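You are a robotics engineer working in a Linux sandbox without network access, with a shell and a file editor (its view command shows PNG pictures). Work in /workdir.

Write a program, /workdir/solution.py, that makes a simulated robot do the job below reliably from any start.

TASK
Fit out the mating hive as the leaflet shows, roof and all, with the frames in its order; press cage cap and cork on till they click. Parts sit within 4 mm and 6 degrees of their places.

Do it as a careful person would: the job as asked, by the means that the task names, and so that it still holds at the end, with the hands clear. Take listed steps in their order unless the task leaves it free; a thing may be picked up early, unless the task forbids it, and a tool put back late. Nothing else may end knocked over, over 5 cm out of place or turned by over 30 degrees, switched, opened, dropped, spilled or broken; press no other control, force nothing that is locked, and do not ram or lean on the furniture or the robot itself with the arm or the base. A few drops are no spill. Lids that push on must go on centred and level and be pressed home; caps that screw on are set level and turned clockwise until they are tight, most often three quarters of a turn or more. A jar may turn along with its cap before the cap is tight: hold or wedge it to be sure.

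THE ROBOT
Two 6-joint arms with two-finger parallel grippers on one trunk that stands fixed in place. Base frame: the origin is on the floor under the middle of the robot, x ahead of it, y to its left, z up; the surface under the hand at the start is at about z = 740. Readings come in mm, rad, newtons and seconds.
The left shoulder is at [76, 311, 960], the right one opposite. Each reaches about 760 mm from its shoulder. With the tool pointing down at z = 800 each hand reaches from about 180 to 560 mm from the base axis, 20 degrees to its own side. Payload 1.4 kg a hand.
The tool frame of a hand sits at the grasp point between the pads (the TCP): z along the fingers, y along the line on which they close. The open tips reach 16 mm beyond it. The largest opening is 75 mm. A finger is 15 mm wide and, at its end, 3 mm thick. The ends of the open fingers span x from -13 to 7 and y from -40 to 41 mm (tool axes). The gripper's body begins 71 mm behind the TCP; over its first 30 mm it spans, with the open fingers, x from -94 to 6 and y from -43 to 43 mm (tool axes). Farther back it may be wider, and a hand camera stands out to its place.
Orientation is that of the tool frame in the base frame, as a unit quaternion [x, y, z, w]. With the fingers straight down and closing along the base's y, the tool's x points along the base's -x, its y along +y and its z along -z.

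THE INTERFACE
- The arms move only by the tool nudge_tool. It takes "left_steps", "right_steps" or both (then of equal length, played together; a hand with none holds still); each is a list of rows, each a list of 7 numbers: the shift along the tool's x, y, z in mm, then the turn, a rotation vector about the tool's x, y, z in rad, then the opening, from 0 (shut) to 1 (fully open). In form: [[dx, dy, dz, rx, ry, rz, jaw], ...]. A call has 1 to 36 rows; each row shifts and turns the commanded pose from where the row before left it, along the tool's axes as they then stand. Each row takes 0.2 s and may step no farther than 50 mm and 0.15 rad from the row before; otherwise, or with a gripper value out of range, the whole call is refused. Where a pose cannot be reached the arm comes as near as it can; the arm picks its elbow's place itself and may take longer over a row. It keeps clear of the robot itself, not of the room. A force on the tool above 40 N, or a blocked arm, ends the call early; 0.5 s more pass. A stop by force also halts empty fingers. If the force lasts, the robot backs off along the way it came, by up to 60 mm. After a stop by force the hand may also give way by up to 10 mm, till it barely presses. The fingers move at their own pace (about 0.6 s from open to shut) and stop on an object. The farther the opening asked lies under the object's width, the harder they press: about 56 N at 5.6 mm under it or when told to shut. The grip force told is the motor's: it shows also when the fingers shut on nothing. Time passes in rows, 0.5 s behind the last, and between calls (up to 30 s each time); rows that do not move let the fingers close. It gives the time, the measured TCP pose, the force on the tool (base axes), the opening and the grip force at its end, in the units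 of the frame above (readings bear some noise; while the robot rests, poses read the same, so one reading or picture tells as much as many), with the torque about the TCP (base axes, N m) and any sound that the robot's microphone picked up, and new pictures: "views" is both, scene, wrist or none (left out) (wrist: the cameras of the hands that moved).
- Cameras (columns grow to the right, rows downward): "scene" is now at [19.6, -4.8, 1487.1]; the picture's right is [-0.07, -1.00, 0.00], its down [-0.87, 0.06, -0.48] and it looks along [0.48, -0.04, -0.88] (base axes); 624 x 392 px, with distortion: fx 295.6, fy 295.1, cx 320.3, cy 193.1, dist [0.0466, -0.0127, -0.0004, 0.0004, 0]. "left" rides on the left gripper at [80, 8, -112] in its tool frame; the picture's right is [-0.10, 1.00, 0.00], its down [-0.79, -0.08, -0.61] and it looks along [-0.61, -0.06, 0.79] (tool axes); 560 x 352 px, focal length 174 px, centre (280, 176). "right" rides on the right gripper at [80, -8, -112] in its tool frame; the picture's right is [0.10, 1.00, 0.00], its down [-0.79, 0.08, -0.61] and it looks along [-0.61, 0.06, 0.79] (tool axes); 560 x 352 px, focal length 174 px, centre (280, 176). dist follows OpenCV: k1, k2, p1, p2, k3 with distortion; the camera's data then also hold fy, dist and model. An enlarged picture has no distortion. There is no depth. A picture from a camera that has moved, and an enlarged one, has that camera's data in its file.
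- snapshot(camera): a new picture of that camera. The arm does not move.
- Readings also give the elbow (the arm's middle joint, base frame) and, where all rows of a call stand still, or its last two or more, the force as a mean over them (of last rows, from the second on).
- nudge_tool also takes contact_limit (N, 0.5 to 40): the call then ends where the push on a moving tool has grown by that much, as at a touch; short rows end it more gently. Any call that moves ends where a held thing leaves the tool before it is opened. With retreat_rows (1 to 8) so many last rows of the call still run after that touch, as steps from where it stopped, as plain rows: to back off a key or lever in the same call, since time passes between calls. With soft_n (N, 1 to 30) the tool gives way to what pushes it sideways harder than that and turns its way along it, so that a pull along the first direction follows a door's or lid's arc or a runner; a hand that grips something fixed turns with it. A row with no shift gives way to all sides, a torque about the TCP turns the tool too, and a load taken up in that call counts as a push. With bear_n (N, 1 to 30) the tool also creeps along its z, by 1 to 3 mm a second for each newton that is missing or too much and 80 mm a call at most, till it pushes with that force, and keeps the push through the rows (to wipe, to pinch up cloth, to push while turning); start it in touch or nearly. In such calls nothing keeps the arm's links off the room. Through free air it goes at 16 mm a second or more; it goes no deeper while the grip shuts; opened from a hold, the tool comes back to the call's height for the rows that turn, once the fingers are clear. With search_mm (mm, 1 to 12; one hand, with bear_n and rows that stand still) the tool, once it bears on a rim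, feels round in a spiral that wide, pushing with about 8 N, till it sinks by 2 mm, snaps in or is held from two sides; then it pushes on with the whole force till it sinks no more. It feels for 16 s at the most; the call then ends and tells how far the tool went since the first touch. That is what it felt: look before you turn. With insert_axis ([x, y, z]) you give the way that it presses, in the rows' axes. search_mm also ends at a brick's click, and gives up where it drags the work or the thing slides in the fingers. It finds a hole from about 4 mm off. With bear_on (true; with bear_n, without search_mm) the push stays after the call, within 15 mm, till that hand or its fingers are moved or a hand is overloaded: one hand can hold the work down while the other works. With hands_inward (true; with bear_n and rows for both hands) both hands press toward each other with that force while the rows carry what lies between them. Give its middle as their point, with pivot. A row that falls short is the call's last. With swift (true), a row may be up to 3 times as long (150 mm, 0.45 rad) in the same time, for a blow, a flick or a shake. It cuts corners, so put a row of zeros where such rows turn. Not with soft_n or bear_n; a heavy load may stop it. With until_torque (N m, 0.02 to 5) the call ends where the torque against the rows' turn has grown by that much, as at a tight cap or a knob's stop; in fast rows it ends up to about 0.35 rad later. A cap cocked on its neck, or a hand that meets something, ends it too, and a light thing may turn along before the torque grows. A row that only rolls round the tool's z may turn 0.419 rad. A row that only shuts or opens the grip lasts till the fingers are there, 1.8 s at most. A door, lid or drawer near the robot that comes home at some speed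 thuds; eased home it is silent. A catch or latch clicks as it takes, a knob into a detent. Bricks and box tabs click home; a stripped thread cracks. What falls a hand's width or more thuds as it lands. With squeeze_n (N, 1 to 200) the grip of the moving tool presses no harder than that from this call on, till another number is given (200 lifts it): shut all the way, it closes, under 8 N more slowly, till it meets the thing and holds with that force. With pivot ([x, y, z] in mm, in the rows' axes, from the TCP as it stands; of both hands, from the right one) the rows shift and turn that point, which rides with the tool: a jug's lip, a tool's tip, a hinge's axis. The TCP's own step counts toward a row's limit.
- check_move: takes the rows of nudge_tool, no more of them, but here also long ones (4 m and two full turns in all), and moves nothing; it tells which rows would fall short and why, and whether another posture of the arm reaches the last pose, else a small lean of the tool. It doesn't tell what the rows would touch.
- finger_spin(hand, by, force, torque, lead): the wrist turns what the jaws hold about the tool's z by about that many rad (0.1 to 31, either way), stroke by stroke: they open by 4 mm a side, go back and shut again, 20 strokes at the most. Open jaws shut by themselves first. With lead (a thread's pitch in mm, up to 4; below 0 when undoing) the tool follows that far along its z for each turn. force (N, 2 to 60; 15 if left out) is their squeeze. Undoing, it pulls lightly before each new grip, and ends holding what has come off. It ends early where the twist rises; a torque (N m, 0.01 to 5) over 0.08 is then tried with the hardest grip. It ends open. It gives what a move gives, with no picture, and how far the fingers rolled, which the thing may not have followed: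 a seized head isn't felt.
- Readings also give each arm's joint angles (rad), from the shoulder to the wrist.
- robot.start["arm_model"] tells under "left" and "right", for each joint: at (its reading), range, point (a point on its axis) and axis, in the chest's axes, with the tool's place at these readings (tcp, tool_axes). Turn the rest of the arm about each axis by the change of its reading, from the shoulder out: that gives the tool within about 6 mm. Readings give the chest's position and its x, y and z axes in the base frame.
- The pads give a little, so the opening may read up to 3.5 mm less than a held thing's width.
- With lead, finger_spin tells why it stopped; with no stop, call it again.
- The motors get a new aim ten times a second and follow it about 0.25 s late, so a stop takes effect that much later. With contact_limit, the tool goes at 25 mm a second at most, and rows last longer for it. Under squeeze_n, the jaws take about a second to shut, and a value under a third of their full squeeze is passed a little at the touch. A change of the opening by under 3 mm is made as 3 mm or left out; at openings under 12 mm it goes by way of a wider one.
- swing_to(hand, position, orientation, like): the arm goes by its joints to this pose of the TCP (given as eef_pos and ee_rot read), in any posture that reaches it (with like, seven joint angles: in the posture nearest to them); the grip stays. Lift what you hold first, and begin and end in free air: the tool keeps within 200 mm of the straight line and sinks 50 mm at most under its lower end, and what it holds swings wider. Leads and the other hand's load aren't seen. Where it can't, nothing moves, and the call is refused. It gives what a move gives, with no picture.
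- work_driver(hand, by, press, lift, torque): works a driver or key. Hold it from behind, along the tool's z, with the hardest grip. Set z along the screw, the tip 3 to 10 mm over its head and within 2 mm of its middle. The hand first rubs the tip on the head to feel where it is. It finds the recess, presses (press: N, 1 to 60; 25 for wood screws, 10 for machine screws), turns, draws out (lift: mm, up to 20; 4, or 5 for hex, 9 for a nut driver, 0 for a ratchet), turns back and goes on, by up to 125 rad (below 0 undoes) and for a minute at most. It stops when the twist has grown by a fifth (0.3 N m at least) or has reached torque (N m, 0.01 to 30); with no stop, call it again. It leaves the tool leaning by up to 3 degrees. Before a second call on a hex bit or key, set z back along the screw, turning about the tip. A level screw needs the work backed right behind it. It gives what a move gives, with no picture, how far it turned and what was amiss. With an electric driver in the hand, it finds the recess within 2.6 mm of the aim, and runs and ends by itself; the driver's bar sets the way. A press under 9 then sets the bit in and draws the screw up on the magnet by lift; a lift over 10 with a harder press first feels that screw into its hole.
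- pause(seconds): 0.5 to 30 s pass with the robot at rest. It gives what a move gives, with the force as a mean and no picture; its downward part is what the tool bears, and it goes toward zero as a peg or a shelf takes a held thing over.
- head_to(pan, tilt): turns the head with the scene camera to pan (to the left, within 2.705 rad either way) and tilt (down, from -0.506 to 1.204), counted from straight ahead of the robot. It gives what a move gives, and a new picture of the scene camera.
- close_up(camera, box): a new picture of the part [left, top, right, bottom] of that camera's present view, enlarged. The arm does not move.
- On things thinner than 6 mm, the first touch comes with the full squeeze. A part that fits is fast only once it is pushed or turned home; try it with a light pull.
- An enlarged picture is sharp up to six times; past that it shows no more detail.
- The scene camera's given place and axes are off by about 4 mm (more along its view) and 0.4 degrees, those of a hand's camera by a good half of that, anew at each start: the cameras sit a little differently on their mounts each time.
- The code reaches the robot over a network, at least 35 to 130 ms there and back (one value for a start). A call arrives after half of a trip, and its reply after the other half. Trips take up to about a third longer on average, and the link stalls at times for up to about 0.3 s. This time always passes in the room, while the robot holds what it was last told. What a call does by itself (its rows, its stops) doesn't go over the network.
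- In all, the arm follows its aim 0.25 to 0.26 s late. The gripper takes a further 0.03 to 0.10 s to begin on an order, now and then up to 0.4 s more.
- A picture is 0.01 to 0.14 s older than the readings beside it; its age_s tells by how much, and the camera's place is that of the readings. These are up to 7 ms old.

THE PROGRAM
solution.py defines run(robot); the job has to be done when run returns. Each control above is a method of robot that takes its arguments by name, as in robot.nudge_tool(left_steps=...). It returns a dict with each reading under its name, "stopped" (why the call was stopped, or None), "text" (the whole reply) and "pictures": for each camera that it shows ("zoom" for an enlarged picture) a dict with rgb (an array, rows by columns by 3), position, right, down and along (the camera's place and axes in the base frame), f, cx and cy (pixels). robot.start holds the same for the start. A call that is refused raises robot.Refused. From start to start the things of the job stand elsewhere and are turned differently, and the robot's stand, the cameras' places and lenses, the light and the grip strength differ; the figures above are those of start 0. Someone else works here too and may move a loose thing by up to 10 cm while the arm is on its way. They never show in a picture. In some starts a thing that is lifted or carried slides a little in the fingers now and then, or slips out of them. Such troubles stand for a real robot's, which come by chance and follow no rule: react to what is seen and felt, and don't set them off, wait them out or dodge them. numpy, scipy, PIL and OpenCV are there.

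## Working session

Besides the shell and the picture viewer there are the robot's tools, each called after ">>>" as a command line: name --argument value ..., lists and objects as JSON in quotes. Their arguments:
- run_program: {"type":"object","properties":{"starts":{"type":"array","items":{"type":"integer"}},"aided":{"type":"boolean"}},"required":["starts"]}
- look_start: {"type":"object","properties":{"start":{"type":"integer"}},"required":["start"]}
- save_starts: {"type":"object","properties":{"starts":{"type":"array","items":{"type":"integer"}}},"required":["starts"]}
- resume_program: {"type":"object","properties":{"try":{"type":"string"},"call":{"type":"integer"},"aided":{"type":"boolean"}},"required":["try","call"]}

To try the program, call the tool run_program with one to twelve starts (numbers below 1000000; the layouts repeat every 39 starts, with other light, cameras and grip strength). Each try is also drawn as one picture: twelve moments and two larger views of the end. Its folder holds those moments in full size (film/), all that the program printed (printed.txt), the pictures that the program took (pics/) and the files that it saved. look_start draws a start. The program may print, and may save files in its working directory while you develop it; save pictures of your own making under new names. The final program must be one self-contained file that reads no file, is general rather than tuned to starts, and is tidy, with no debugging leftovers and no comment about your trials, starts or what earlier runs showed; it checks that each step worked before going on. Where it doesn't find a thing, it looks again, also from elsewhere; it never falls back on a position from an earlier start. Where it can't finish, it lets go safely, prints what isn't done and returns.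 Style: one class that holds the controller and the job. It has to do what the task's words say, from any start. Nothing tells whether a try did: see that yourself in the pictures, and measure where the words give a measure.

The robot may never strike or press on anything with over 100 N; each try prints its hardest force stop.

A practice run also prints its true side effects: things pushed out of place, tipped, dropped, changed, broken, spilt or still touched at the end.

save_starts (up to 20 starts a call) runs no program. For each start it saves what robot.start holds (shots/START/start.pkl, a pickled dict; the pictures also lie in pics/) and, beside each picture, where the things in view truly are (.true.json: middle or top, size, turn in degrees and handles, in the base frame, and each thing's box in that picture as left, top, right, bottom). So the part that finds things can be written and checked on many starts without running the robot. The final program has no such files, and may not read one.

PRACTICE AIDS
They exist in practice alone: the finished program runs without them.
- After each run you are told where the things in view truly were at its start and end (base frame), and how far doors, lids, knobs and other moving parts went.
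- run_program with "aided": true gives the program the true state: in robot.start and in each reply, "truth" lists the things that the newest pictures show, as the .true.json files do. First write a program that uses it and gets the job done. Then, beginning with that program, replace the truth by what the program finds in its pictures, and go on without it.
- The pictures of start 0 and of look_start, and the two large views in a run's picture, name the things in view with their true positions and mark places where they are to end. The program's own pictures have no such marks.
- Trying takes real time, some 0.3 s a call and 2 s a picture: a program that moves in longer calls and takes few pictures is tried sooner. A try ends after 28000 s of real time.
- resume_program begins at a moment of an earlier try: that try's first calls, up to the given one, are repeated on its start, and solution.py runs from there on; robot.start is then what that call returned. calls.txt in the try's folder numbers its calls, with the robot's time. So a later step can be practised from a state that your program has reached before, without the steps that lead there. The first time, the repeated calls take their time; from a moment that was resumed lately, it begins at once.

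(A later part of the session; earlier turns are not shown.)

```bash
cd /workdir && cat src/68_control.py src/70_robot.py src/72_look.py
```

```text
# ---------------------------------------------------------------- steering a soft arm
# An arm's error has 18 parts: each joint's fixed offset and passing drift, then its camera's shift and turn.

SLACK = np.array([0.25, 1.1, 0.9, 1.1, 0.8, 0.85]) * DEG  # how far friction holds each joint behind its aim
JUMP = np.array([0.1, 0.17, 0.2, 0.27, 0.13, 0.12]) * DEG  # how unevenly each joint slips
STIFFNESS = np.array([80e3, 80e3, 80e3, 10e3, 10e3, 10e3])  # N mm a rad
DRIFT = 0.4 * DEG
ERROR_SPREADS = np.r_[np.array([1.0, 1.8, 2.0, 2.2, 2.0, 2.2]) * DEG, np.full(6, DRIFT), 2, 2, 2, np.full(3, 0.3 * DEG)]
JOINT_CHOICES = np.array(list(product((0, 1), repeat=6)), float)


def joints_of(reply, hand):
    q, side = reply[hand + "_joint angles"], SIDE[hand]
    return np.array([-side * q[0], q[1], q[3], q[4], side * (q[5] - np.pi / 2), -side * q[6]])


def new_arm(hand, start):
    q = joints_of(start, hand)
    usual = solve(hand, pose((400, 150 * SIDE[hand], 820), (0, np.pi, 0)))[0]
    tip = np.c_[point_rates(hand, usual, forward(hand, usual)[:3, 3])[:3], np.zeros((3, 12))]
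    return Record(hand=hand, q=q, aim=q, slack=SLACK.copy(), sag=np.zeros(6), jaw=FULL_OPENING, opening=FULL_OPENING,
                  mount=inverse(forward(hand, q)) @ camera_pose(start["pictures"][hand]), error=np.zeros(18),
                  doubt=np.linalg.inv(np.diag(ERROR_SPREADS ** -2.0) + tip.T @ tip / 7 ** 2), table=TABLE_TONE,
                  lens=view_of(start["pictures"][hand], pose()), parked=False, calibrated=False,
                  held=None, width=0.0, grip=None, first_grip=None, origin=None, way_out=[])


def offsets_of(arm):
    return arm.error[:6] + arm.error[6:12]


def tool_of(arm):
    return forward(arm.hand, arm.q + offsets_of(arm))


def eye_of(arm):
    return tool_of(arm) @ arm.mount @ pose(arm.error[12:15], arm.error[15:])


def note_posture(arm, q):
    """Takes new joint readings; the drift of a joint that has moved is no longer known."""
    kept = np.r_[np.ones(6), np.exp(-np.abs(q - arm.q) / 0.15), np.ones(6)]
    arm.q, arm.error = q, arm.error * kept
    arm.doubt = arm.doubt * np.outer(kept, kept) + np.diag((1 - kept ** 2) * DRIFT ** 2 + (0.015 * ERROR_SPREADS) ** 2)


def eye_play(arm):
    """The twists by which a hand's camera may be off, and the arm's error that goes with each."""
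    joints = joint_twists(arm.hand, arm.q + offsets_of(arm))
    rates = np.c_[joints, joints, freedoms(eye_of(arm), np.ones(6))]
    twists = np.linalg.cholesky(rates @ arm.doubt @ rates.T)
    return twists, np.linalg.solve(twists, rates @ arm.doubt).T


def point_rates(hand, q, point):
    """How each joint shifts a point that rides on the tool, and how it turns the tool."""
    twists = joint_twists(hand, q)
    return np.r_[twists[:3] + np.cross(twists[3:].T, point).T, twists[3:]]


def within_limits(aims):
    return np.clip(aims, np.maximum(JOINT_LOW + 0.012, [-9, -9, ELBOW_CRANK + 0.1, -9, -9, -9]), JOINT_HIGH - 0.012)


def rows_through(poses, jaw):
    """Rows for nudge_tool that lead through poses."""
    rows = []
    for start, end in zip(poses, poses[1:]):
        count = int(max(np.linalg.norm(end[:3, 3] - start[:3, 3]) / 48, np.linalg.norm(turn_of(inverse(start) @ end)) / 0.145))
        marks = between(start, end, np.linspace(0, 1, count + 2))
        steps = inverse(marks[:-1]) @ marks[1:]
        rows += np.c_[steps[:, :3, 3], turn_of(steps), np.full(count + 1, jaw / FULL_OPENING)].tolist()
    return rows


def paced(hand, path, speed):
    """A posture for each row along a path, at a speed in mm a row, easing in and out."""
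    lengths = np.r_[0, np.cumsum(span(hand, path[:-1], path[1:]) + 1e-6)]
    tools = forward(hand, path)
    travel = max(np.linalg.norm(np.diff(tools[:, :3, 3], axis=0), axis=1).sum(), 0.6 * lengths[-1])
    count = int(travel / speed) + 2
    strides = np.minimum(np.arange(count) + 0.8, np.arange(count)[::-1] + 0.5).clip(max=2.5)
    marks = np.cumsum(strides) / strides.sum() * lengths[-1]
    return np.array([np.interp(marks, lengths, angles) for angles in path.T]).T


def aims_for(arm, path):
    """Aims that run ahead of a path by as much as friction holds the joints back; and how each joint ends."""
    reached, senses = arm.q, [np.zeros(6)]
    for q in path:
        moved = np.abs(q - reached) > 0.0014
        senses.append(np.where(moved, np.sign(q - reached), senses[-1]))
        reached = np.where(moved, q, reached)
    senses = np.array(senses[1:] + senses[-1:])
    leads = np.where(senses == 0, 0.6 * (arm.aim - arm.q - arm.sag), senses * arm.slack)
    leads[0] *= 0.75
    return np.r_[[arm.q], path] + arm.sag + leads, senses[-1]


def give(hand, q, wrench):
    """How far the aim must lie beyond a posture for the tool to exert a wrench."""
    return wrench @ joint_twists(hand, q) / STIFFNESS


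def no_loads(tools):
    return np.zeros((len(tools), 6))


def clicked(heard):
    return "snap" in heard or "click" in heard


def correction(arm, goal, point, weights):
    """The weighted miss of a point on the tool, and an aim that mends it with the joints that suit best."""
    at = tool_of(arm)
    miss = weights @ np.r_[carry(goal, point) - carry(at, point), turn_of(goal @ inverse(at))]
    rates = weights @ point_rates(arm.hand, arm.q + offsets_of(arm), carry(at, point))
    chosen = rates * JOINT_CHOICES[:, None]
    turns = np.linalg.solve(np.swapaxes(chosen, 1, 2) @ chosen + 60 * np.eye(6), (miss @ chosen)[..., None])[..., 0]
    left = ((miss - turns @ rates.T) ** 2).sum(1) + 0.5 * JOINT_CHOICES @ ((rates * JUMP) ** 2).sum(0)
    turn, lead = turns[1 + left[1:].argmin()], arm.aim - arm.q - arm.sag
    sense = np.sign(turn)
    lead = np.where(sense == 0, 0.6 * lead, np.where(lead * sense > 0.6 * arm.slack, lead, 0.7 * sense * arm.slack))
    return np.linalg.norm(miss), arm.q + turn + arm.sag + lead


def miss_weights(axis, along, radius):
    """Weights for a miss: less along an axis than across it, and a turn counts by how far it moves a radius."""
    weights = np.diag([1.0, 1, 1, radius, radius, radius])
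    weights[:3, :3] -= (1 - along) * np.outer(axis, axis)
    return weights


# ---------------------------------------------------------------- the controller and the job

PARKING = {hand: pose((130, 560 * side, 1000), (0, np.pi, 0)) for hand, side in SIDE.items()}
OVERVIEW = np.array([(300, 640, TABLE), (300, -660, TABLE), (190, 0, TABLE), (800, 0, TABLE + 90)])
TABLE_SPOTS = np.array(list(product(np.arange(230, 830, 25), np.arange(-575.0, 576, 25))))
LARGE = ("box", "roof", "crown board", "leaflet", "foundation frame", "honey frame", "brood frame", "second brood frame",
         "rack", "feeder", "parts block")
SMALL = ("cap", "cork", "landing board", "float", "cage", "guard")
PARTS = ("box", *(part.name for part in STEPS))
KINDS = {name: name for name in LARGE + SMALL} | {part.name: part.kind for part in STEPS}


class HiveFitter:
    """Keeps track of the arms and of the things on the table, and fits out the hive.

    A move that goes wrong raises RuntimeError; the job then frees its hands, looks again and plans anew.
    """

    def __init__(self, robot):
        self.robot = robot
        self.arms = {hand: new_arm(hand, robot.start) for hand in HANDS}
        self.head = None
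        self.things = {}
        self.lost = {}
        self.ground = None
        self.at_hand = None
        self.fetched = []
        self.clicked = set()
        self.heard = ""
        self.dice = np.random.default_rng(0)
        grasps_of.cache_clear()

    def obstacles(self, *but):
        return [thing for thing in self.things.values() if not any(thing is other for other in but)]

    def riders(self, base):
        """A thing and all that has been fitted on it."""
        return [base] + [rider for thing in self.things.values() if thing.base == base.name for rider in self.riders(thing)]

    def shift(self, thing, at):
        change = at @ inverse(thing.at)
        for rider in self.riders(thing):
            rider.at = change @ rider.at

    def forget(self, thing):
        """Drops what was known of a thing; the arms keep off the place where it was last till it is found."""
        for rider in self.riders(thing):
            self.lost[rider.name] = body("heap", pose((*middle_of(rider)[:2], TABLE)))
            self.clicked.discard(rider.name)
            del self.things[rider.name]

    # ------------------------------------------------------------ moving

    def order(self, control, **arguments):
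        """Calls one of the robot's controls and takes in the readings."""
        try:
            reply = getattr(self.robot, control)(**arguments)
        except self.robot.Refused as refusal:
            raise RuntimeError(f"{control} was refused: {refusal}") from refusal
        for hand, arm in self.arms.items():
            if hand + "_opening" in reply:
                note_posture(arm, joints_of(reply, hand))
                arm.opening = reply[hand + "_opening"]
                if arm.held:
                    arm.held.at = tool_of(arm) @ arm.grip
        self.heard += "".join(line for line in reply.get("text", "").splitlines() if line.startswith("heard"))
        return reply

    def swing(self, arm, aim):
        at = forward(arm.hand, aim)
        self.order("swing_to", hand=arm.hand, position=at[:3, 3].tolist(),
                   orientation=Rotation.from_matrix(at[:3, :3]).as_quat().tolist())
        arm.aim = aim

    def relax(self, arm):
        """Sets an arm's aim to where it is, so that it presses on nothing."""
        self.swing(arm, within_limits(arm.q + arm.sag))

    def nudge(self, arm, aims, **options):
        aims = within_limits(aims)
        rows = rows_through(forward(arm.hand, np.r_[[arm.aim], aims]), arm.jaw)
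        arm.aim, arm.parked = aims[-1], False
        for first in range(0, len(rows), 36):
            reply = self.order("nudge_tool", **{arm.hand + "_steps": rows[first:first + 36]}, **options)
            if reply["stopped"] or "out of reach" in reply["text"]:
                self.relax(arm)
                raise RuntimeError(f"the {arm.hand} arm was {reply['stopped'] or 'short of its aim'}")

    def drive(self, arm, path, speed, loads=None):
        """Leads an arm along postures. loads gives the wrenches for tool poses in touch; in free air it learns its lag."""
        start = arm.q
        path = paced(arm.hand, np.r_[[start], path - offsets_of(arm)], speed)
        aims, senses = aims_for(arm, path)
        if loads:
            path = np.r_[[start], path] + offsets_of(arm)
            aims += [give(arm.hand, q, wrench) for q, wrench in zip(path, loads(forward(arm.hand, path)))]
        self.nudge(arm, aims)
        if not loads:
            lag = (arm.aim - arm.q - arm.sag - senses * arm.slack) * (senses * (arm.q - start) > 0.03)
            arm.slack = (arm.slack + 0.1 * senses * lag).clip(0.5 * SLACK, 2 * SLACK)
            arm.sag = arm.sag + (0.5 if arm.held else 0.1) * lag

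    def glide(self, arm, poses, speed=12, loads=None):
        """Leads the tool in straight lines through poses."""
        corners = [tool_of(arm), *poses]
        line = np.concatenate([between(a, b, np.linspace(0, 1, 7)[1:]) for a, b in zip(corners, corners[1:])])
        path, room = solve(arm.hand, line)
        if room.min() < -0.04:
            raise RuntimeError(f"the {arm.hand} arm doesn't reach")
        self.drive(arm, path, speed, loads)

    def settle(self, arm, goal, point, weights, within, tries=5):
        """Corrects the arm till a point on the tool is where the goal would put it."""
        for _ in range(tries):
            miss, aim = correction(arm, goal, point, weights)
            if miss < within:
                return
            self.nudge(arm, [(arm.aim + aim) / 2, aim])

    def travel(self, arm, goal, opening=None):
        """Takes the tool through free air to a pose, the other arm out of its way."""
        if goal is not PARKING[arm.hand]:
            self.park(self.arms[OTHER[arm.hand]])
        arm.jaw = arm.jaw if opening is None else min(opening, FULL_OPENING)
        own, obstacles = hand_balls(arm.hand, max(arm.opening, arm.jaw)), [*self.obstacles(arm.held), *self.lost.values()]
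        if arm.held:
            own = np.r_[own, carry_balls(arm.grip, filling(arm.held.kind))]

        def clearance(postures):
            balls = np.concatenate([carry_balls(forward(arm.hand, postures), own),
                                    arm_balls(arm.hand, postures)[..., 3:, :]], -2)
            sides = (780 - np.abs(balls[..., 1]) - balls[..., 3]).min(-1)
            as_read = off_robot(carry_balls(forward(arm.hand, postures - offsets_of(arm)), own[:len(HAND)]))
            return np.min([gaps(balls, obstacles).min(-1), over_table(balls), off_robot(balls), as_read, sides], axis=0)

        end, room = solve(arm.hand, goal)
        path = find_path(arm.hand, arm.q + offsets_of(arm), end, clearance, self.dice) if room > -0.02 else None
        if path is None:
            raise RuntimeError(f"the {arm.hand} arm finds no way")
        self.drive(arm, np.concatenate([np.linspace(a, b, 6)[1:] for a, b in zip(path, path[1:])]), 26 if arm.held else 34)

    def park(self, arm):
        if not arm.parked:
            self.travel(arm, PARKING[arm.hand])
            arm.parked = True

    def set_jaws(self, arm, opening):
        arm.jaw = min(opening, FULL_OPENING)
        self.nudge(arm, [arm.aim] * 2)

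    # ------------------------------------------------------------ looking

    def blind_balls(self):
        return np.concatenate([np.r_[carry_balls(tool_of(arm), hand_balls(hand, arm.opening)) + [0, 0, 0, 2],
                                     arm_balls(hand, arm.q + offsets_of(arm)) + [0, 0, 0, 12]]
                               for hand, arm in self.arms.items()])

    def hand_view(self, arm, focus=None):
        """A picture from a hand, enlarged around some points if they are given."""
        arm.lens.at = eye_of(arm)
        if focus is None:
            picture = self.order("snapshot", camera=arm.hand)["pictures"][arm.hand]
        else:
            picture = self.order("close_up", camera=arm.hand, box=box_around(arm.lens, focus, 1.5, 3.2))["pictures"]["zoom"]
        view = view_of(picture, eye_of(arm), self.blind_balls())
        view.table = arm.table = balance(view, arm.table)
        view.play, view.errors = eye_play(arm)
        return view

    def head_view(self, focus):
        """A picture from the head, enlarged around some points."""
        picture = self.order("close_up", camera="scene", box=box_around(self.head, focus, 2, 6))["pictures"]["zoom"]
        view = view_of(picture, self.head.at, self.blind_balls())
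        view.table = balance(view, self.head.table)
        view.play = freedoms(view.at, [3, 3, 2, 0.15 * DEG, 0.15 * DEG, 0.15 * DEG])
        return view

    def match(self, views, carrier=None, unsure=None, loose=None, width=1):
        """Fits the views' cameras and the things in them to each other; the first view is the carrier's.

        An unsure thing may have slid, a loose one may also be tilted or raised; width widens all that.
        What the views don't bear out stays as it was known.
        """
        def distance(thing):
            least = np.inf
            for view in views:
                pixels, depth = project(view, np.r_[corners_of(thing), [middle_of(thing)]])
                least = min(least, depth[(depth > 20) & ((pixels > 0) & (pixels < view.size)).all(1)].min(initial=np.inf) / view.f)
            return least

        held = carrier and carrier.held
        chief = [thing for thing in (held, unsure, loose) if thing]
        others = sorted((thing for thing in self.obstacles(*chief) if thing.kind != "leaflet"), key=distance)
        wanted = chief + [thing for thing in others[:8] if distance(thing) < 2.5]
        play = [([view] + [held] * bool(held and view is views[0]), view.play) for view in views]
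        for thing in wanted:
            radius = np.linalg.norm(thing.shape.half)
            if thing is held:
                play.append(([thing], width * freedoms(tool_of(carrier), [2.5, 1.2, 2.5, 1.5 * DEG, 4 * DEG, 1.5 * DEG])))
            elif thing is loose or (thing is unsure and not thing.base and not lies_firmly(thing)):
                play.append(in_the_air(thing, 2.5 * width, width * min(2.5 / radius, 0.06)))
            else:
                spread = 2.5 * width if thing is unsure else 0.4 if thing.base else 0.8
                play.append((self.riders(thing), on_table(thing, spread, spread / radius)[1]))
        before = [thing.at for thing in wanted]
        result = fit(views, list(self.things.values()), wanted, play)
        for thing, at in zip(wanted, before):
            if support(result, thing) < 0.2 and not thing.base:
                self.shift(thing, at)
        return result

    def best_match(self, views, trials, judge):
        """Tries ways to match views, each from what was known, and keeps the best; the last only if none is well borne out."""
        members = [*views, *self.things.values()]
        known, best = [member.at for member in members], None
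        for prepare in trials:
            if prepare is trials[-1] and best.merit > WELL_BORNE + 0.03:
                break
            for member, at in zip(members, known):
                member.at = at
            result = prepare()
            result.merit, result.poses = judge(result), [member.at for member in members]
            best = result if not best or result.merit > best.merit + 0.03 else best
        for member, at in zip(members, best.poses):
            member.at = at
        return best

    def look(self, arm, focus=None, unsure=None, loose=None, guesses=(), with_head=False):
        """Takes a picture from a hand and learns from it where the hand, its load and the things around are.

        guesses are other poses that the unsure or loose thing may have. Gives the fit.
        """
        views, chief = [self.hand_view(arm, focus)], unsure or loose
        if with_head:
            views.append(self.head_view(np.concatenate([corners_of(thing) for thing in (arm.held, chief) if thing])))

        def trial(width, at=None):
            if at is not None:
                self.shift(chief, at)
            if arm.held:
                arm.held.at = tool_of(arm) @ arm.first_grip
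            return self.match(views, arm, unsure, loose, width)

        def judge(result):
            return np.mean([support(result, thing) for thing in (arm.held, chief) if thing] or [support(result)])

        trials = [partial(trial, 1), *[partial(trial, 1, at) for at in guesses], partial(trial, 3)]
        result = self.best_match(views, trials, judge)
        if support(result) > 0.2:
            errors, arm.calibrated = views[0].errors, True
            arm.error = arm.error + errors @ result.amounts[:6]
            arm.doubt = arm.doubt - 0.9 * errors @ (np.eye(6) - result.covariance[:6, :6]) @ errors.T
        if arm.held:
            if support(result, arm.held) > 0.25:
                arm.grip = inverse(tool_of(arm)) @ arm.held.at
            if mismatch(arm.held.kind, arm.grip, arm.first_grip) > 8:
                arm.first_grip = arm.grip
            arm.held.at = tool_of(arm) @ arm.grip
        result.views = views
        return result

    def sight(self, arm, thing, **options):
        """Looks at a thing that the hand is about to work on; it may have been moved meanwhile."""
        before = thing.at
        result = self.look(arm, unsure=thing, **options)
        if support(result, thing) < WELL_BORNE and not thing.base:
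            if max(self.refind(thing, result.views, 125), support(result, thing) - 0.05) < 0.22 and thing.kind != "box":
                self.forget(thing)
                raise RuntimeError(f"the {thing.name} is gone")
        if mismatch(thing.kind, thing.at, before) > 22:
            raise RuntimeError(f"the {thing.name} isn't where it was")

    def refind(self, thing, views, reach):
        """Searches views for a thing that has slid from its known place; gives how well its pose is then borne out."""
        others, centre = self.obstacles(*self.riders(thing)), pose(middle_of(thing) * [1, 1, 0])
        rest = spin(Z, -heading(thing.at)) @ inverse(centre) @ thing.at
        known = credit(proof(views, others + [thing], thing))
        found = search(views, others, thing.kind, [rest], centre[:2, 3], (reach, reach))
        if found and credit(found.proof) > max(known + 0.08, 0.35):
            turns = found.at @ likenesses(thing.kind)
            self.shift(thing, turns[np.linalg.norm(turn_of(turns @ inverse(thing.at)), axis=1).argmin()])
            return credit(found.proof)
        return known
```

```bash
cd /workdir && cat src/73_survey.py src/75_handle.py src/77_slide.py src/78_job.py src/79_run.py
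```

```text
    # ------------------------------------------------------------ surveying

    def overview(self):
        """Views of the whole table from the head: a sharp one, stitched from enlarged parts, and a wide one."""
        for arm in self.arms.values():
            self.park(arm)
        if self.head:
            picture = self.order("snapshot", camera="scene")["pictures"]["scene"]
        else:
            picture = self.order("head_to", pan=0, tilt=0.95)["pictures"]["scene"]
        wide = view_of(picture, self.head.at if self.head else camera_pose(picture), self.blind_balls())
        pixels = project(wide, OVERVIEW)[0].clip(0, wide.size)
        tile = np.ceil((np.ptp(pixels, axis=0) / [24, 10]).max()) * np.array([8, 5])
        first = (pixels.min(0) + pixels.max(0) - tile * [3, 2]).clip(0, 2 * (wide.size - tile * [3, 2])) // 2
        tiles = [self.order("close_up", camera="scene", box=np.r_[corner, corner + tile].astype(int).tolist())["pictures"]["zoom"]
                 for corner in first + tile * list(product(range(3), range(2)))]
        sharp = view_of(stitch(tiles), wide.at, wide.blind)
        sharp.table = wide.table = balance(sharp, TABLE_TONE)
        self.head = wide
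        return sharp, wide

    def align(self, view):
        """Fits the head's pose and the things to each other; their sizes tell how the head stands to the table."""
        wanted = [thing for thing in self.things.values() if thing.kind != "leaflet" and not thing.base]
        play = [(self.riders(thing), on_table(thing, 15, 3 * DEG)[1]) for thing in wanted]
        play.append(([view], freedoms(view.at, [3, 3, 5, 0.4 * DEG, 0.4 * DEG, 0.4 * DEG])))
        fit([view], list(self.things.values()), wanted, play, (2, 2, 2))
        self.head.at = view.at

    def seek(self, names, views, least, attitudes=rests_of):
        """Searches views for missing things and keeps those that earn some credit, best first; gives the doubtful finds.

        A lost thing may lie in any of its attitudes near where it was last.
        """
        finds = {name: find(views, self.obstacles(), KINDS[name]) for name in names if name not in self.things}
        for name in finds.keys() & self.lost.keys():
            if not finds[name] or credit(finds[name].proof) < SURE:
                finds[name] = best_of([finds[name], search(views, self.obstacles(), KINDS[name], attitudes(KINDS[name]),
                                                           self.lost[name].at[:2, 3], (170, 170), fallen=True)])
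        doubtful = []
        for name, thing in sorted(((n, t) for n, t in finds.items() if t), key=lambda entry: -credit(entry[1].proof)):
            if credit(thing.proof) > least and fits_in(thing.kind, thing.at, self.obstacles(), 6):
                thing.name, self.things[name] = name, thing
                self.lost.pop(name, None)
            else:
                thing.name = name
                doubtful.append(thing)
        return doubtful

    def peek(self, points, needs, arms):
        """Looks from the best of some hands at the neediest points; gives a wide view and an enlarged one."""
        best = max((choose_viewpoint(arm, points, needs, self.obstacles(), self.dice) for arm in arms), key=lambda v: v.merit)
        self.travel(best.arm, best.tool)
        if not best.arm.calibrated:
            self.look(best.arm)
        wide = self.look(best.arm).views[0]
        gains = needs * sharpness(wide, self.obstacles(), points)
        centre = points[np.argmax((np.linalg.norm(points[:, None] - points, axis=2) < 100) @ gains)]
        return [wide, self.hand_view(best.arm, around(pose(centre), 110))]

    def recheck(self, view):
        """Follows the loose things that have slid, and forgets those that should show but don't."""
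        for thing in self.obstacles():
            if thing.base or thing.kind == "leaflet" or proof([view], self.obstacles(), thing).share < 0.5:
                continue
            before = thing.at
            result = fit([view], self.obstacles(), [thing], [(self.riders(thing), on_table(thing, 4, 2 * DEG)[1])])
            if support(result, thing) < 0.3:
                self.shift(thing, before)
            if thing.kind in ("box", *CLEARING) and credit(proof([view], self.obstacles(), thing)) < FAIR:
                if self.refind(thing, [view], 125) < 0.15 and thing.kind != "box":
                    self.forget(thing)

    def worth_a_look(self, unseen, doubtful, uncalibrated):
        """Points that the next look should show, and how much each is needed."""
        marks = [(thing.at[:3, 3] + 1.02 * (corner - thing.at[:3, 3]), 0.3 * uncalibrated)
                 for thing in self.obstacles() for corner in corners_of(thing)[:8]]
        marks += [(corners_of(thing).max(0) * Z + middle_of(thing) * [1, 1, 0], 60 * credit(thing.proof)) for thing in doubtful]
        spots = np.c_[TABLE_SPOTS, heights_at(TABLE_SPOTS, self.obstacles()) + 10]
        needs = (spots[:, 2] < TABLE + 15) * (0.1 if self.lost else 1.0)
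        for heap in self.lost.values():
            needs += 3 * np.exp(-((TABLE_SPOTS - heap.at[:2, 3]) ** 2).sum(1) / 120 ** 2)
        return np.array([*spots, *(point for point, _ in marks)]), np.r_[needs * unseen, [need for _, need in marks]]

    def survey(self):
        """Looks over the table, from the head and then from the hands, till every part is found."""
        sharp, wide = self.overview()
        self.recheck(sharp)
        views, unseen, first = [sharp], np.ones(len(TABLE_SPOTS)), self.ground is None
        for turn in range(9):
            doubtful = self.seek(list(self.lost), views, SURE + 0.1 * (not turn) - 0.03 * turn, leanings if turn % 3 == 2 else rests_of)
            for name in LARGE:
                if name not in self.lost and (name != "feeder" or "rack" in self.things) and (first or name in PARTS):
                    doubtful += self.seek([name], views + [wide] * (name == "leaflet"), FAIR - 0.02 * turn)
            if first and not turn:
                self.align(sharp)
            doubtful += self.seek([name for name in SMALL if name not in self.lost], views, SURE - 0.025 * turn)
            missing = [name for name in (KINDS if first and turn < 4 else PARTS) if name not in self.things]
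            uncalibrated = [arm for arm in self.arms.values() if not arm.calibrated]
            if not missing and not uncalibrated:
                self.ground = find_table(wide) if first else self.ground
                return True
            for thing in doubtful if turn > 1 else ():
                if thing.name in SMALL and (first or thing.name not in self.lost):
                    self.lost[thing.name] = body("heap", pose((*middle_of(thing)[:2], TABLE)))
            points, needs = self.worth_a_look(unseen, doubtful, bool(uncalibrated))
            if not turn:
                unseen *= 1 - 0.9 * sharpness(sharp, self.obstacles(), points[:len(unseen)])
                points, needs = self.worth_a_look(unseen, doubtful, bool(uncalibrated))
            views[1:] = self.peek(points, needs, uncalibrated or self.arms.values())
            unseen *= 1 - 0.9 * sharpness(views[-1], self.obstacles(), points[:len(unseen)])
        raise RuntimeError("nothing is seen of the " + ", ".join(missing))

    # ------------------------------------------------------------ taking and putting

    def pinch(self, thing, move):
        """Brings the fingers round a thing and shuts them."""
        arm, self.at_hand = self.arms[move.hand], (thing.kind, move.tool)
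        self.travel(arm, thing.at @ move.tool @ BACKING[-1], move.openings[0])
        self.sight(arm, thing)
        weights = miss_weights((thing.at @ move.tool)[:3, 2], 0.7, 25)
        self.glide(arm, [thing.at @ move.tool @ BACKING[2]])
        self.settle(arm, thing.at @ move.tool @ BACKING[2], 8 * Z, weights, 2.5, 2)
        self.sight(arm, thing, focus=around(thing.at @ move.tool, 45))
        goal = thing.at @ move.tool
        self.settle(arm, goal @ BACKING[2], 8 * Z, weights, 1.6, 4)
        for target in (goal @ BACKING[1], goal):
            self.glide(arm, [target], 6, no_loads)
            if (inverse(target) @ tool_of(arm))[2, 3] < -7:
                raise RuntimeError(f"the fingers met something by the {thing.name}")
        self.settle(arm, goal, 8 * Z, weights, 1.6, 3)
        self.set_jaws(arm, 0)
        if abs(arm.opening - move.width + 1) > min(3.5, move.width / 2 + 0.5):
            raise RuntimeError(f"the {thing.name} isn't between the fingers")
        return arm

    def take(self, thing, move):
        """Grasps a thing and lifts it clear."""
        arm = self.pinch(thing, move)
        off = inverse(tool_of(arm)) @ thing.at @ move.tool
        for rider in self.riders(thing):
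            rider.base = None
        arm.held, arm.width, arm.origin, arm.way_out = thing, arm.opening, move, []
        arm.grip = arm.first_grip = pose(off[:3, 3] * [1, 0, 1], turn_of(off) * Y) @ inverse(move.tool)
        if len(move.leave) > 1:
            self.glide(arm, pose(move.leave[1:, :3, 3] - move.leave[0, :3, 3]) @ tool_of(arm))
        return arm

    def let_go(self, arm, opening):
        """Opens the fingers and draws them back."""
        self.relax(arm)
        arm.held = None
        self.set_jaws(arm, opening)
        arm.sag = np.zeros(6)
        back = tool_of(arm) @ BACKING
        balls = carry_balls(back, hand_balls(arm.hand, arm.opening))
        margins = np.minimum(gaps(balls, self.obstacles(), 2.0).min(1), off_robot(balls) - 8)
        free = np.minimum.accumulate((solve(arm.hand, back)[1] > -0.03) & (margins > margins[0] - 3))
        if free[1]:
            self.glide(arm, back[free][1:])

    def feed(self, arm, at, point, lag=5.5):
        """Brings the held thing to a pose in short strides; tells whether a point of it got there unhindered."""
        goal, point = at @ inverse(arm.grip), carry(arm.grip, point)
        way = carry(goal, point) - carry(tool_of(arm), point)
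        count = int(np.linalg.norm(way) / 14) + 1
        for left in np.arange(count)[::-1] / count:
            target = pose(-left * way) @ goal
            self.glide(arm, [target], 5, no_loads)
            if (carry(target, point) - carry(tool_of(arm), point)) @ unit(way) > lag:
                return False
        return True

    def press(self, arm, force, till_click):
        """Pushes with the fingers, harder and harder up to a force."""
        for newtons in np.arange(np.linalg.norm(force), 0, -7)[::-1]:
            if till_click and clicked(self.heard):
                break
            wrench = wrench_at(tool_of(arm)[:3, 3], newtons * unit(force))
            aim = arm.q + arm.sag + give(arm.hand, arm.q + offsets_of(arm), wrench)
            self.nudge(arm, [(arm.aim + aim) / 2, aim, aim])

    def set_down(self, arm, way, opening):
        """Puts the held thing on the table."""
        thing = arm.held
        self.travel(arm, way[-1] @ inverse(arm.grip))
        self.look(arm)
        self.glide(arm, [way[1] @ inverse(arm.grip)], 8)
        self.settle(arm, way[1] @ inverse(arm.grip), carry(arm.grip, thing.shape.middle), miss_weights(Z, 0.5, 60), 2, 3)
        self.feed(arm, pose(-2.5 * Z) @ way[0], thing.shape.middle)
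        self.let_go(arm, opening)
        thing.at = pose((middle_of(thing) - carry(way[0], thing.shape.middle)) * [1, 1, 0]) @ way[0]
        self.sight(arm, thing)

    def insert(self, arm, part, way, gates, engaged):
        """Brings the held part in along its way (in its base's axes); where it catches, it is drawn back and aimed anew."""
        thing, base = arm.held, self.things[part.base]
        inward = unit(way[0, :3, 3] - way[1, :3, 3])
        aside = np.array([X, np.cross(inward, X)])
        weights = miss_weights(base.at[:3, :3] @ inward, 0.35, max(np.linalg.norm(thing.shape.half[:2]), 25))
        covers = np.linalg.norm(thing.shape.half) > 120

        def line_up(at, point, within):
            """Looks and corrects till a point of the part stays where a pose in the base's axes wants it."""
            for turn in range(4):
                miss = correction(arm, base.at @ at @ inverse(arm.grip), carry(arm.grip, point), weights)[0]
                if turn and miss < 1.3 * within:
                    break
                self.settle(arm, base.at @ at @ inverse(arm.grip), carry(arm.grip, point), weights, within if turn else 2.5)
                if turn < 3:
                    self.look(arm, np.r_[corners_of(thing), around(thing.at @ pose(point), 40)], unsure=base, with_head=covers)

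        self.heard, arm.way_out = "", base.at @ way
        for gate in sorted(gates, reverse=True):
            point, beyond = gates[gate], max([other for other in gates if other < gate], default=0)
            for attempt in range(8):
                dither = pose(1.1 * attempt ** 0.5 * np.array([np.cos(2.4 * attempt), np.sin(2.4 * attempt)]) @ aside)
                if attempt or not engaged:
                    self.glide(arm, [base.at @ dither @ way[gate] @ inverse(arm.grip)], 8, no_loads)
                    line_up(dither @ way[gate], point, 1.6 if covers or beyond else 1.0)
                else:
                    squared = base.at @ way[0]
                    squared[:3, 3] += carry(thing.at, point) - carry(squared, point)
                    self.glide(arm, [squared @ inverse(arm.grip)], 4, no_loads)
                if self.feed(arm, base.at @ (way[beyond] if beyond else pose(1.5 * inward) @ dither @ way[0]), point, part.lag):
                    break
            else:
                raise RuntimeError(f"the {thing.name} doesn't go in")
        if np.allclose(way[0, :3, 3], part.seat[:3, 3], atol=1):
            self.press(arm, base.at[:3, :3] @ inward * part.push, part.push == CLICKING_PUSH)
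        if clicked(self.heard):
            self.clicked.add(part.name)

    # ------------------------------------------------------------ sliding

    def drag(self, thing, route):
        """Pinches a thing and slides it along as much of a route as one hold allows."""
        stroke = choose_stroke(thing.kind, route, self.obstacles(thing))
        if not stroke:
            raise RuntimeError(f"no hand can slide the {thing.name}")
        arm = self.pinch(thing, stroke)
        grip = inverse(tool_of(arm)) @ thing.at
        try:
            self.glide(arm, stroke.join[1:] @ inverse(grip), 8,
                       lambda tools: drag_loads(thing.kind, tools @ grip, carry(tools, 10 * Z)))
        finally:
            at = tool_of(arm) @ grip
            self.shift(thing, pose((*at[:2, 3], TABLE), heading(at) * Z))
        self.let_go(arm, stroke.openings[1])
        self.sight(arm, thing)

    def shove(self, thing, stroke):
        """Moves a thing with a stroke of the shut fingers."""
        arm, direction = self.arms[stroke.hand], unit(stroke.shift)
        way, change = inverse(thing.at) @ stroke.way, inverse(thing.at) @ stroke.poses[0, -1]
        above = pose(8 * Z * stroke.bearing)
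        self.travel(arm, above @ stroke.way[0] @ BACKING[-1], 0)
        self.sight(arm, thing)
        way = thing.at @ way
        self.glide(arm, [above @ way[0] @ BACKING[1]], 8)
        self.settle(arm, above @ way[0] @ BACKING[1], 12 * Z, miss_weights(Z, 1, 15), 2, 3)
        self.glide(arm, [above @ way[0], way[0]], 5, no_loads)
        force = RUBS.get(thing.kind, 0.3) * direction + stroke.bearing * BEARING * (0.6 * direction - Z)
        self.glide(arm, way[1:], 6, lambda tools: wrench_at(carry(tools, 12 * Z), force))
        start, thing.at = thing.at, thing.at @ change
        self.relax(arm)
        self.glide(arm, above @ pose(-5 * direction * (not stroke.bearing)) @ tool_of(arm) @ BACKING[[0, 1, 3]])
        result = self.look(arm, unsure=thing, guesses=between(start, thing.at, [0.75, 0.5, 0]))
        if support(result, thing) < WELL_BORNE + 0.15:
            self.refind(thing, result.views, 70)

    # ------------------------------------------------------------ the job

    def stops_for(self, thing, kept_clear=(), rests=1):
        """Ways to set a thing down, in its first few rests, that leave the floor before the entrance free."""
        due = next(part for part in STEPS if not self.things[part.name].base)
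        apron = [body("apron", self.things["box"].at)] * (due in STEPS[:2] and (due.name != thing.name or bool(kept_clear)))
        return [way for rest in rests_of(thing.kind)[:rests]
                for way in free_stops(thing.kind, rest, self.obstacles(thing), [*apron, *kept_clear], self.ground)]

    def plan(self, thing, goals, ignored=()):
        """The moves that take a thing to one of some ways, were some other things gone; None if there are none."""
        obstacles, upright = self.obstacles(thing, *ignored), thing.at[2, :3] @ rests_of(thing.kind)[0][2, :3] > 0.9
        loose = [other for other in obstacles if other.kind in CLEARING and not other.base]
        return choose_moves(grasps_of(thing.kind), lifting_way(thing.kind, thing.at, obstacles),
                            [way for way in goals if gaps(carry_balls(way, filling(thing.kind)), loose).min() > 0],
                            partial(self.stops_for, thing, rests=1 if upright else 4), obstacles)

    @staticmethod
    def can_lift(thing, obstacles):
        return bool(best_hold(grasps_of(thing.kind), lifting_way(thing.kind, thing.at, obstacles), obstacles))

    def plan_shove(self, thing, goals, ignored=()):
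        """A stroke toward where a hand can take a thing, best with a grasp that suits its only goal; None if none helps."""
        grasps, obstacles = grasps_of(thing.kind), self.obstacles(thing, *ignored)
        choices = [np.tile(np.isfinite(rough_costs(grasps, turned_about(thing))).any((0, 1)), (2, 1))]
        if len(goals) == 1:
            balls = carry_balls(goals[0][0] @ grasps.tools, hand_balls("left", grasps.widths + 9))
            suited = np.isfinite(rough_costs(grasps, goals)[0]) & (gaps(balls, obstacles).min(1) > 1)
            choices.append(choices[0] & np.repeat(suited.reshape(2, -1, grasps.alike).any(2), grasps.alike, axis=1))
        return next(filter(None, (choose_shove(thing, useful, obstacles, self.dice) for useful in choices if useful.any())), None)

    def move_to_stop(self, thing, move):
        self.set_down(self.take(thing, move), move.join, move.openings[1])

    def clear_away(self, thing, kept_clear, staying):
        """Takes a loose thing a step toward a place where it is out of the way; tells whether it could."""
        if thing.kind == "box":
            stand = choose_stand(self.things, self.ground, kept_clear)
            return len(stand.route) > 1 and self.move_box(stand, staying)
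        stops = self.stops_for(thing, kept_clear) or self.stops_for(thing, kept_clear[-2:])
        moves = self.plan(thing, stops)
        if moves:
            self.move_to_stop(thing, moves[0])
        return bool(moves) or self.unblock(thing, stops, staying)

    def unblock(self, thing, goals, staying):
        """Shoves a thing that no hand can bring to its goals, or clears away what keeps the hand off; tells whether it could."""
        ends = np.array([[*middle_of(thing), 0], *[[*way[-1, :3, 3], 0] for way in goals if len(goals) == 1]])
        near = [other for other in self.obstacles(thing, *staying) if not other.base and gaps(ends, [other], 240.0).min() < 240]
        loose = sorted((other for other in near if other.kind in CLEARING), key=lambda other: -CLEARING[other.kind])
        boxes = [other for other in near if other.kind == "box"]
        planners = [self.plan] + [self.plan_shove] * (not self.can_lift(thing, self.obstacles(thing)))
        for ignored, planner in list(product([[], *filter(None, (loose, boxes and boxes + loose))], planners))[1:]:
            found = planner(thing, goals, ignored)
            if not found:
                continue
            for other in ignored:
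                fewer = [kept for kept in ignored if kept is not other]
                without = fewer and planner(thing, goals, fewer)
                ignored, found = (fewer, without) if without else (ignored, found)
            if not ignored:
                self.shove(thing, found)
                return True
            if len(staying) < 3 and any(self.clear_away(other, lanes_of(thing, found), [*staying, thing]) for other in ignored[::-1]):
                return True
        return False

    def shut_in(self, stand):
        """The loose parts that no hand could take, were the box at the end of its route."""
        fixed = [thing for thing in self.obstacles() if thing.name not in PARTS]
        for part in STEPS:
            thing = self.things[part.name]
            if not thing.base and part.kind in CLEARING and self.fetched.count(part.name) < 4:
                if not self.can_lift(thing, [*fixed, body("box", stand.route[-1])]) and (CLEARING[part.kind] < 20 or self.can_lift(thing, fixed)):
                    yield thing

    def move_box(self, stand, staying, fetched=()):
        """Clears one thing out of the box's way, or else slides the box along its route; tells whether it could."""
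        kept_clear = [body("box", at) for at in stand.route] + [body("apron", stand.route[-1])]
        for thing in [*stand.blockers, *fetched]:
            self.fetched.append(thing.name)
            blocks = any(thing is other for other in stand.blockers)
            if self.clear_away(thing, kept_clear, [*staying, *[self.things["box"]] * blocks]):
                return True
        if len(stand.route) > 1 and not stand.blockers:
            self.drag(self.things["box"], smoothed(stand.route))
            return True
        return False

    def place_box(self):
        """Turns and slides the box toward where the arms can work on it; tells whether it already stands there."""
        stand = choose_stand(self.things, self.ground)
        if self.move_box(stand, [], list(self.shut_in(stand))):
            return False
        if stand.blockers:
            raise RuntimeError(f"the {stand.blockers[0].name} is in the box's way")
        return True

    def is_fitted(self, part):
        thing = self.things[part.name]
        shift, turn = off_seat(part.kind, thing.at, self.things[part.base].at @ part.seat)
        return (np.linalg.norm(shift[:2]) < 3.2 and abs(shift[2]) < 4.5 and np.linalg.norm(turn) < 5 * DEG
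                and (part.push < CLICKING_PUSH or part.name in self.clicked))

    def fit_part(self, part):
        """Takes a part a step toward its seat; tells whether it is there."""
        thing, base = self.things[part.name], self.things[part.base]
        seat, gate = base.at @ part.seat, min(part.gates)
        (shift, turn), outward = off_seat(part.kind, thing.at, seat), part.way[gate, :3, 3] - part.seat[:3, 3]
        engaged = (np.linalg.norm(turn) < 22 * DEG and np.linalg.norm(np.cross(shift, unit(outward))) < 13
                   and np.linalg.norm(shift) < np.linalg.norm(outward) + 8)
        if engaged:
            way, gates = np.array([part.seat, pose(part.way[gate, :3, 3])]), {1: part.gates[gate]}
            moves = choose_moves(grasps_of(part.kind), thing.at[None], [base.at @ way], list, self.obstacles(thing))
        else:
            way, gates = part.way, part.gates
            moves = self.plan(thing, [base.at @ way])
        if not moves or len(moves) > 1:
            if moves:
                self.move_to_stop(thing, moves[0])
            elif not self.unblock(thing, [base.at @ way], [self.things["box"]]) and (self.things["crown board"].base or self.place_box()):
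                raise RuntimeError(f"no hand can bring the {part.name} to its place")
            return False
        way = inverse(base.at) @ moves[0].join
        arm = self.take(thing, moves[0])
        if not engaged:
            self.travel(arm, base.at @ way[-1] @ inverse(arm.grip))
            self.sight(arm, base, with_head=np.linalg.norm(thing.shape.half) > 120)
            self.glide(arm, base.at @ way[:max(gates):-1] @ inverse(arm.grip))
        self.insert(arm, part, way, gates, engaged)
        self.let_go(arm, moves[0].openings[1])
        return self.inspect(arm, part)

    def inspect(self, arm, part):
        """Looks at a part that has just been put; tells whether it sits right."""
        thing, base = self.things[part.name], self.things[part.base]
        seats = base.at @ part.seat @ likenesses(part.kind)
        seat = seats[np.linalg.norm(turn_of(seats @ inverse(thing.at)), axis=1).argmin()]
        result = self.look(arm, np.r_[corners_of(thing), around(seat, 30)], loose=thing, guesses=[seat],
                           with_head=np.linalg.norm(thing.shape.half) > 120)
        if support(result, thing) < 0.25:
            self.forget(thing)
            raise RuntimeError(f"the {part.name} doesn't show at its place")
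        if not self.is_fitted(part):
            return False
        shift, turn = off_seat(part.kind, thing.at, base.at @ part.seat)
        thing.at, thing.base = base.at @ part.seat @ pose(shift * [1, 1, 0], turn * Z), part.base
        return True

    # ------------------------------------------------------------ getting out of trouble

    def free_hand(self, arm):
        """Puts back what a hand still holds, or else opens it, and parks it."""
        if arm.parked:
            return
        self.relax(arm)
        if arm.held and arm.opening > max(arm.width - 4, 1.5) and len(arm.origin.leave) > 1:
            way, arm.way_out = arm.way_out, []
            if len(way):
                outer = way[np.linalg.norm((way - way[0])[:, :3, 3], axis=1) > np.linalg.norm((arm.held.at - way[0])[:3, 3])]
                self.glide(arm, np.r_[outer[:-1], way[-1:]] @ inverse(arm.grip), 8, no_loads)
            self.set_down(arm, arm.origin.leave, arm.origin.openings[0])
        else:
            if arm.held and len(arm.origin.leave) > 1:
                self.forget(arm.held)
            self.let_go(arm, max(arm.jaw, arm.opening + 10))
        self.park(arm)

    def persist(self, action):
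        """Repeats an action till it tells that its aim is met, recovering from troubles; tells whether it was met."""
        troubles, shaken = 0, False
        for _ in range(24):
            try:
                if shaken:
                    for arm in self.arms.values():
                        self.free_hand(arm)
                    self.survey()
                    shaken = False
                if action():
                    return True
            except RuntimeError as trouble:
                print(f"Trouble: {trouble}.")
                if self.at_hand:
                    shun(*self.at_hand)
                troubles, shaken, self.at_hand = troubles + 1, True, None
                if troubles > 7:
                    break
        return False

    def give_up(self):
        """Leaves both hands empty and clear, as far as that can be done."""
        for arm, _ in product(self.arms.values(), range(3)):
            try:
                self.free_hand(arm)
            except RuntimeError as trouble:
                print(f"Trouble: {trouble}.")

    def run(self):
        stages = [("find the parts", self.survey), ("place the box", self.place_box),
                  *[(f"fit the {part.name}", partial(self.fit_part, part)) for part in STEPS]]
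        while stages and self.persist(stages[0][1]):
            stages.pop(0)
        self.give_up()
        print("Not done: " + ", ".join(name for name, _ in stages) + "." if stages else "The hive is fitted out.")


def run(robot):
    HiveFitter(robot).run()
```

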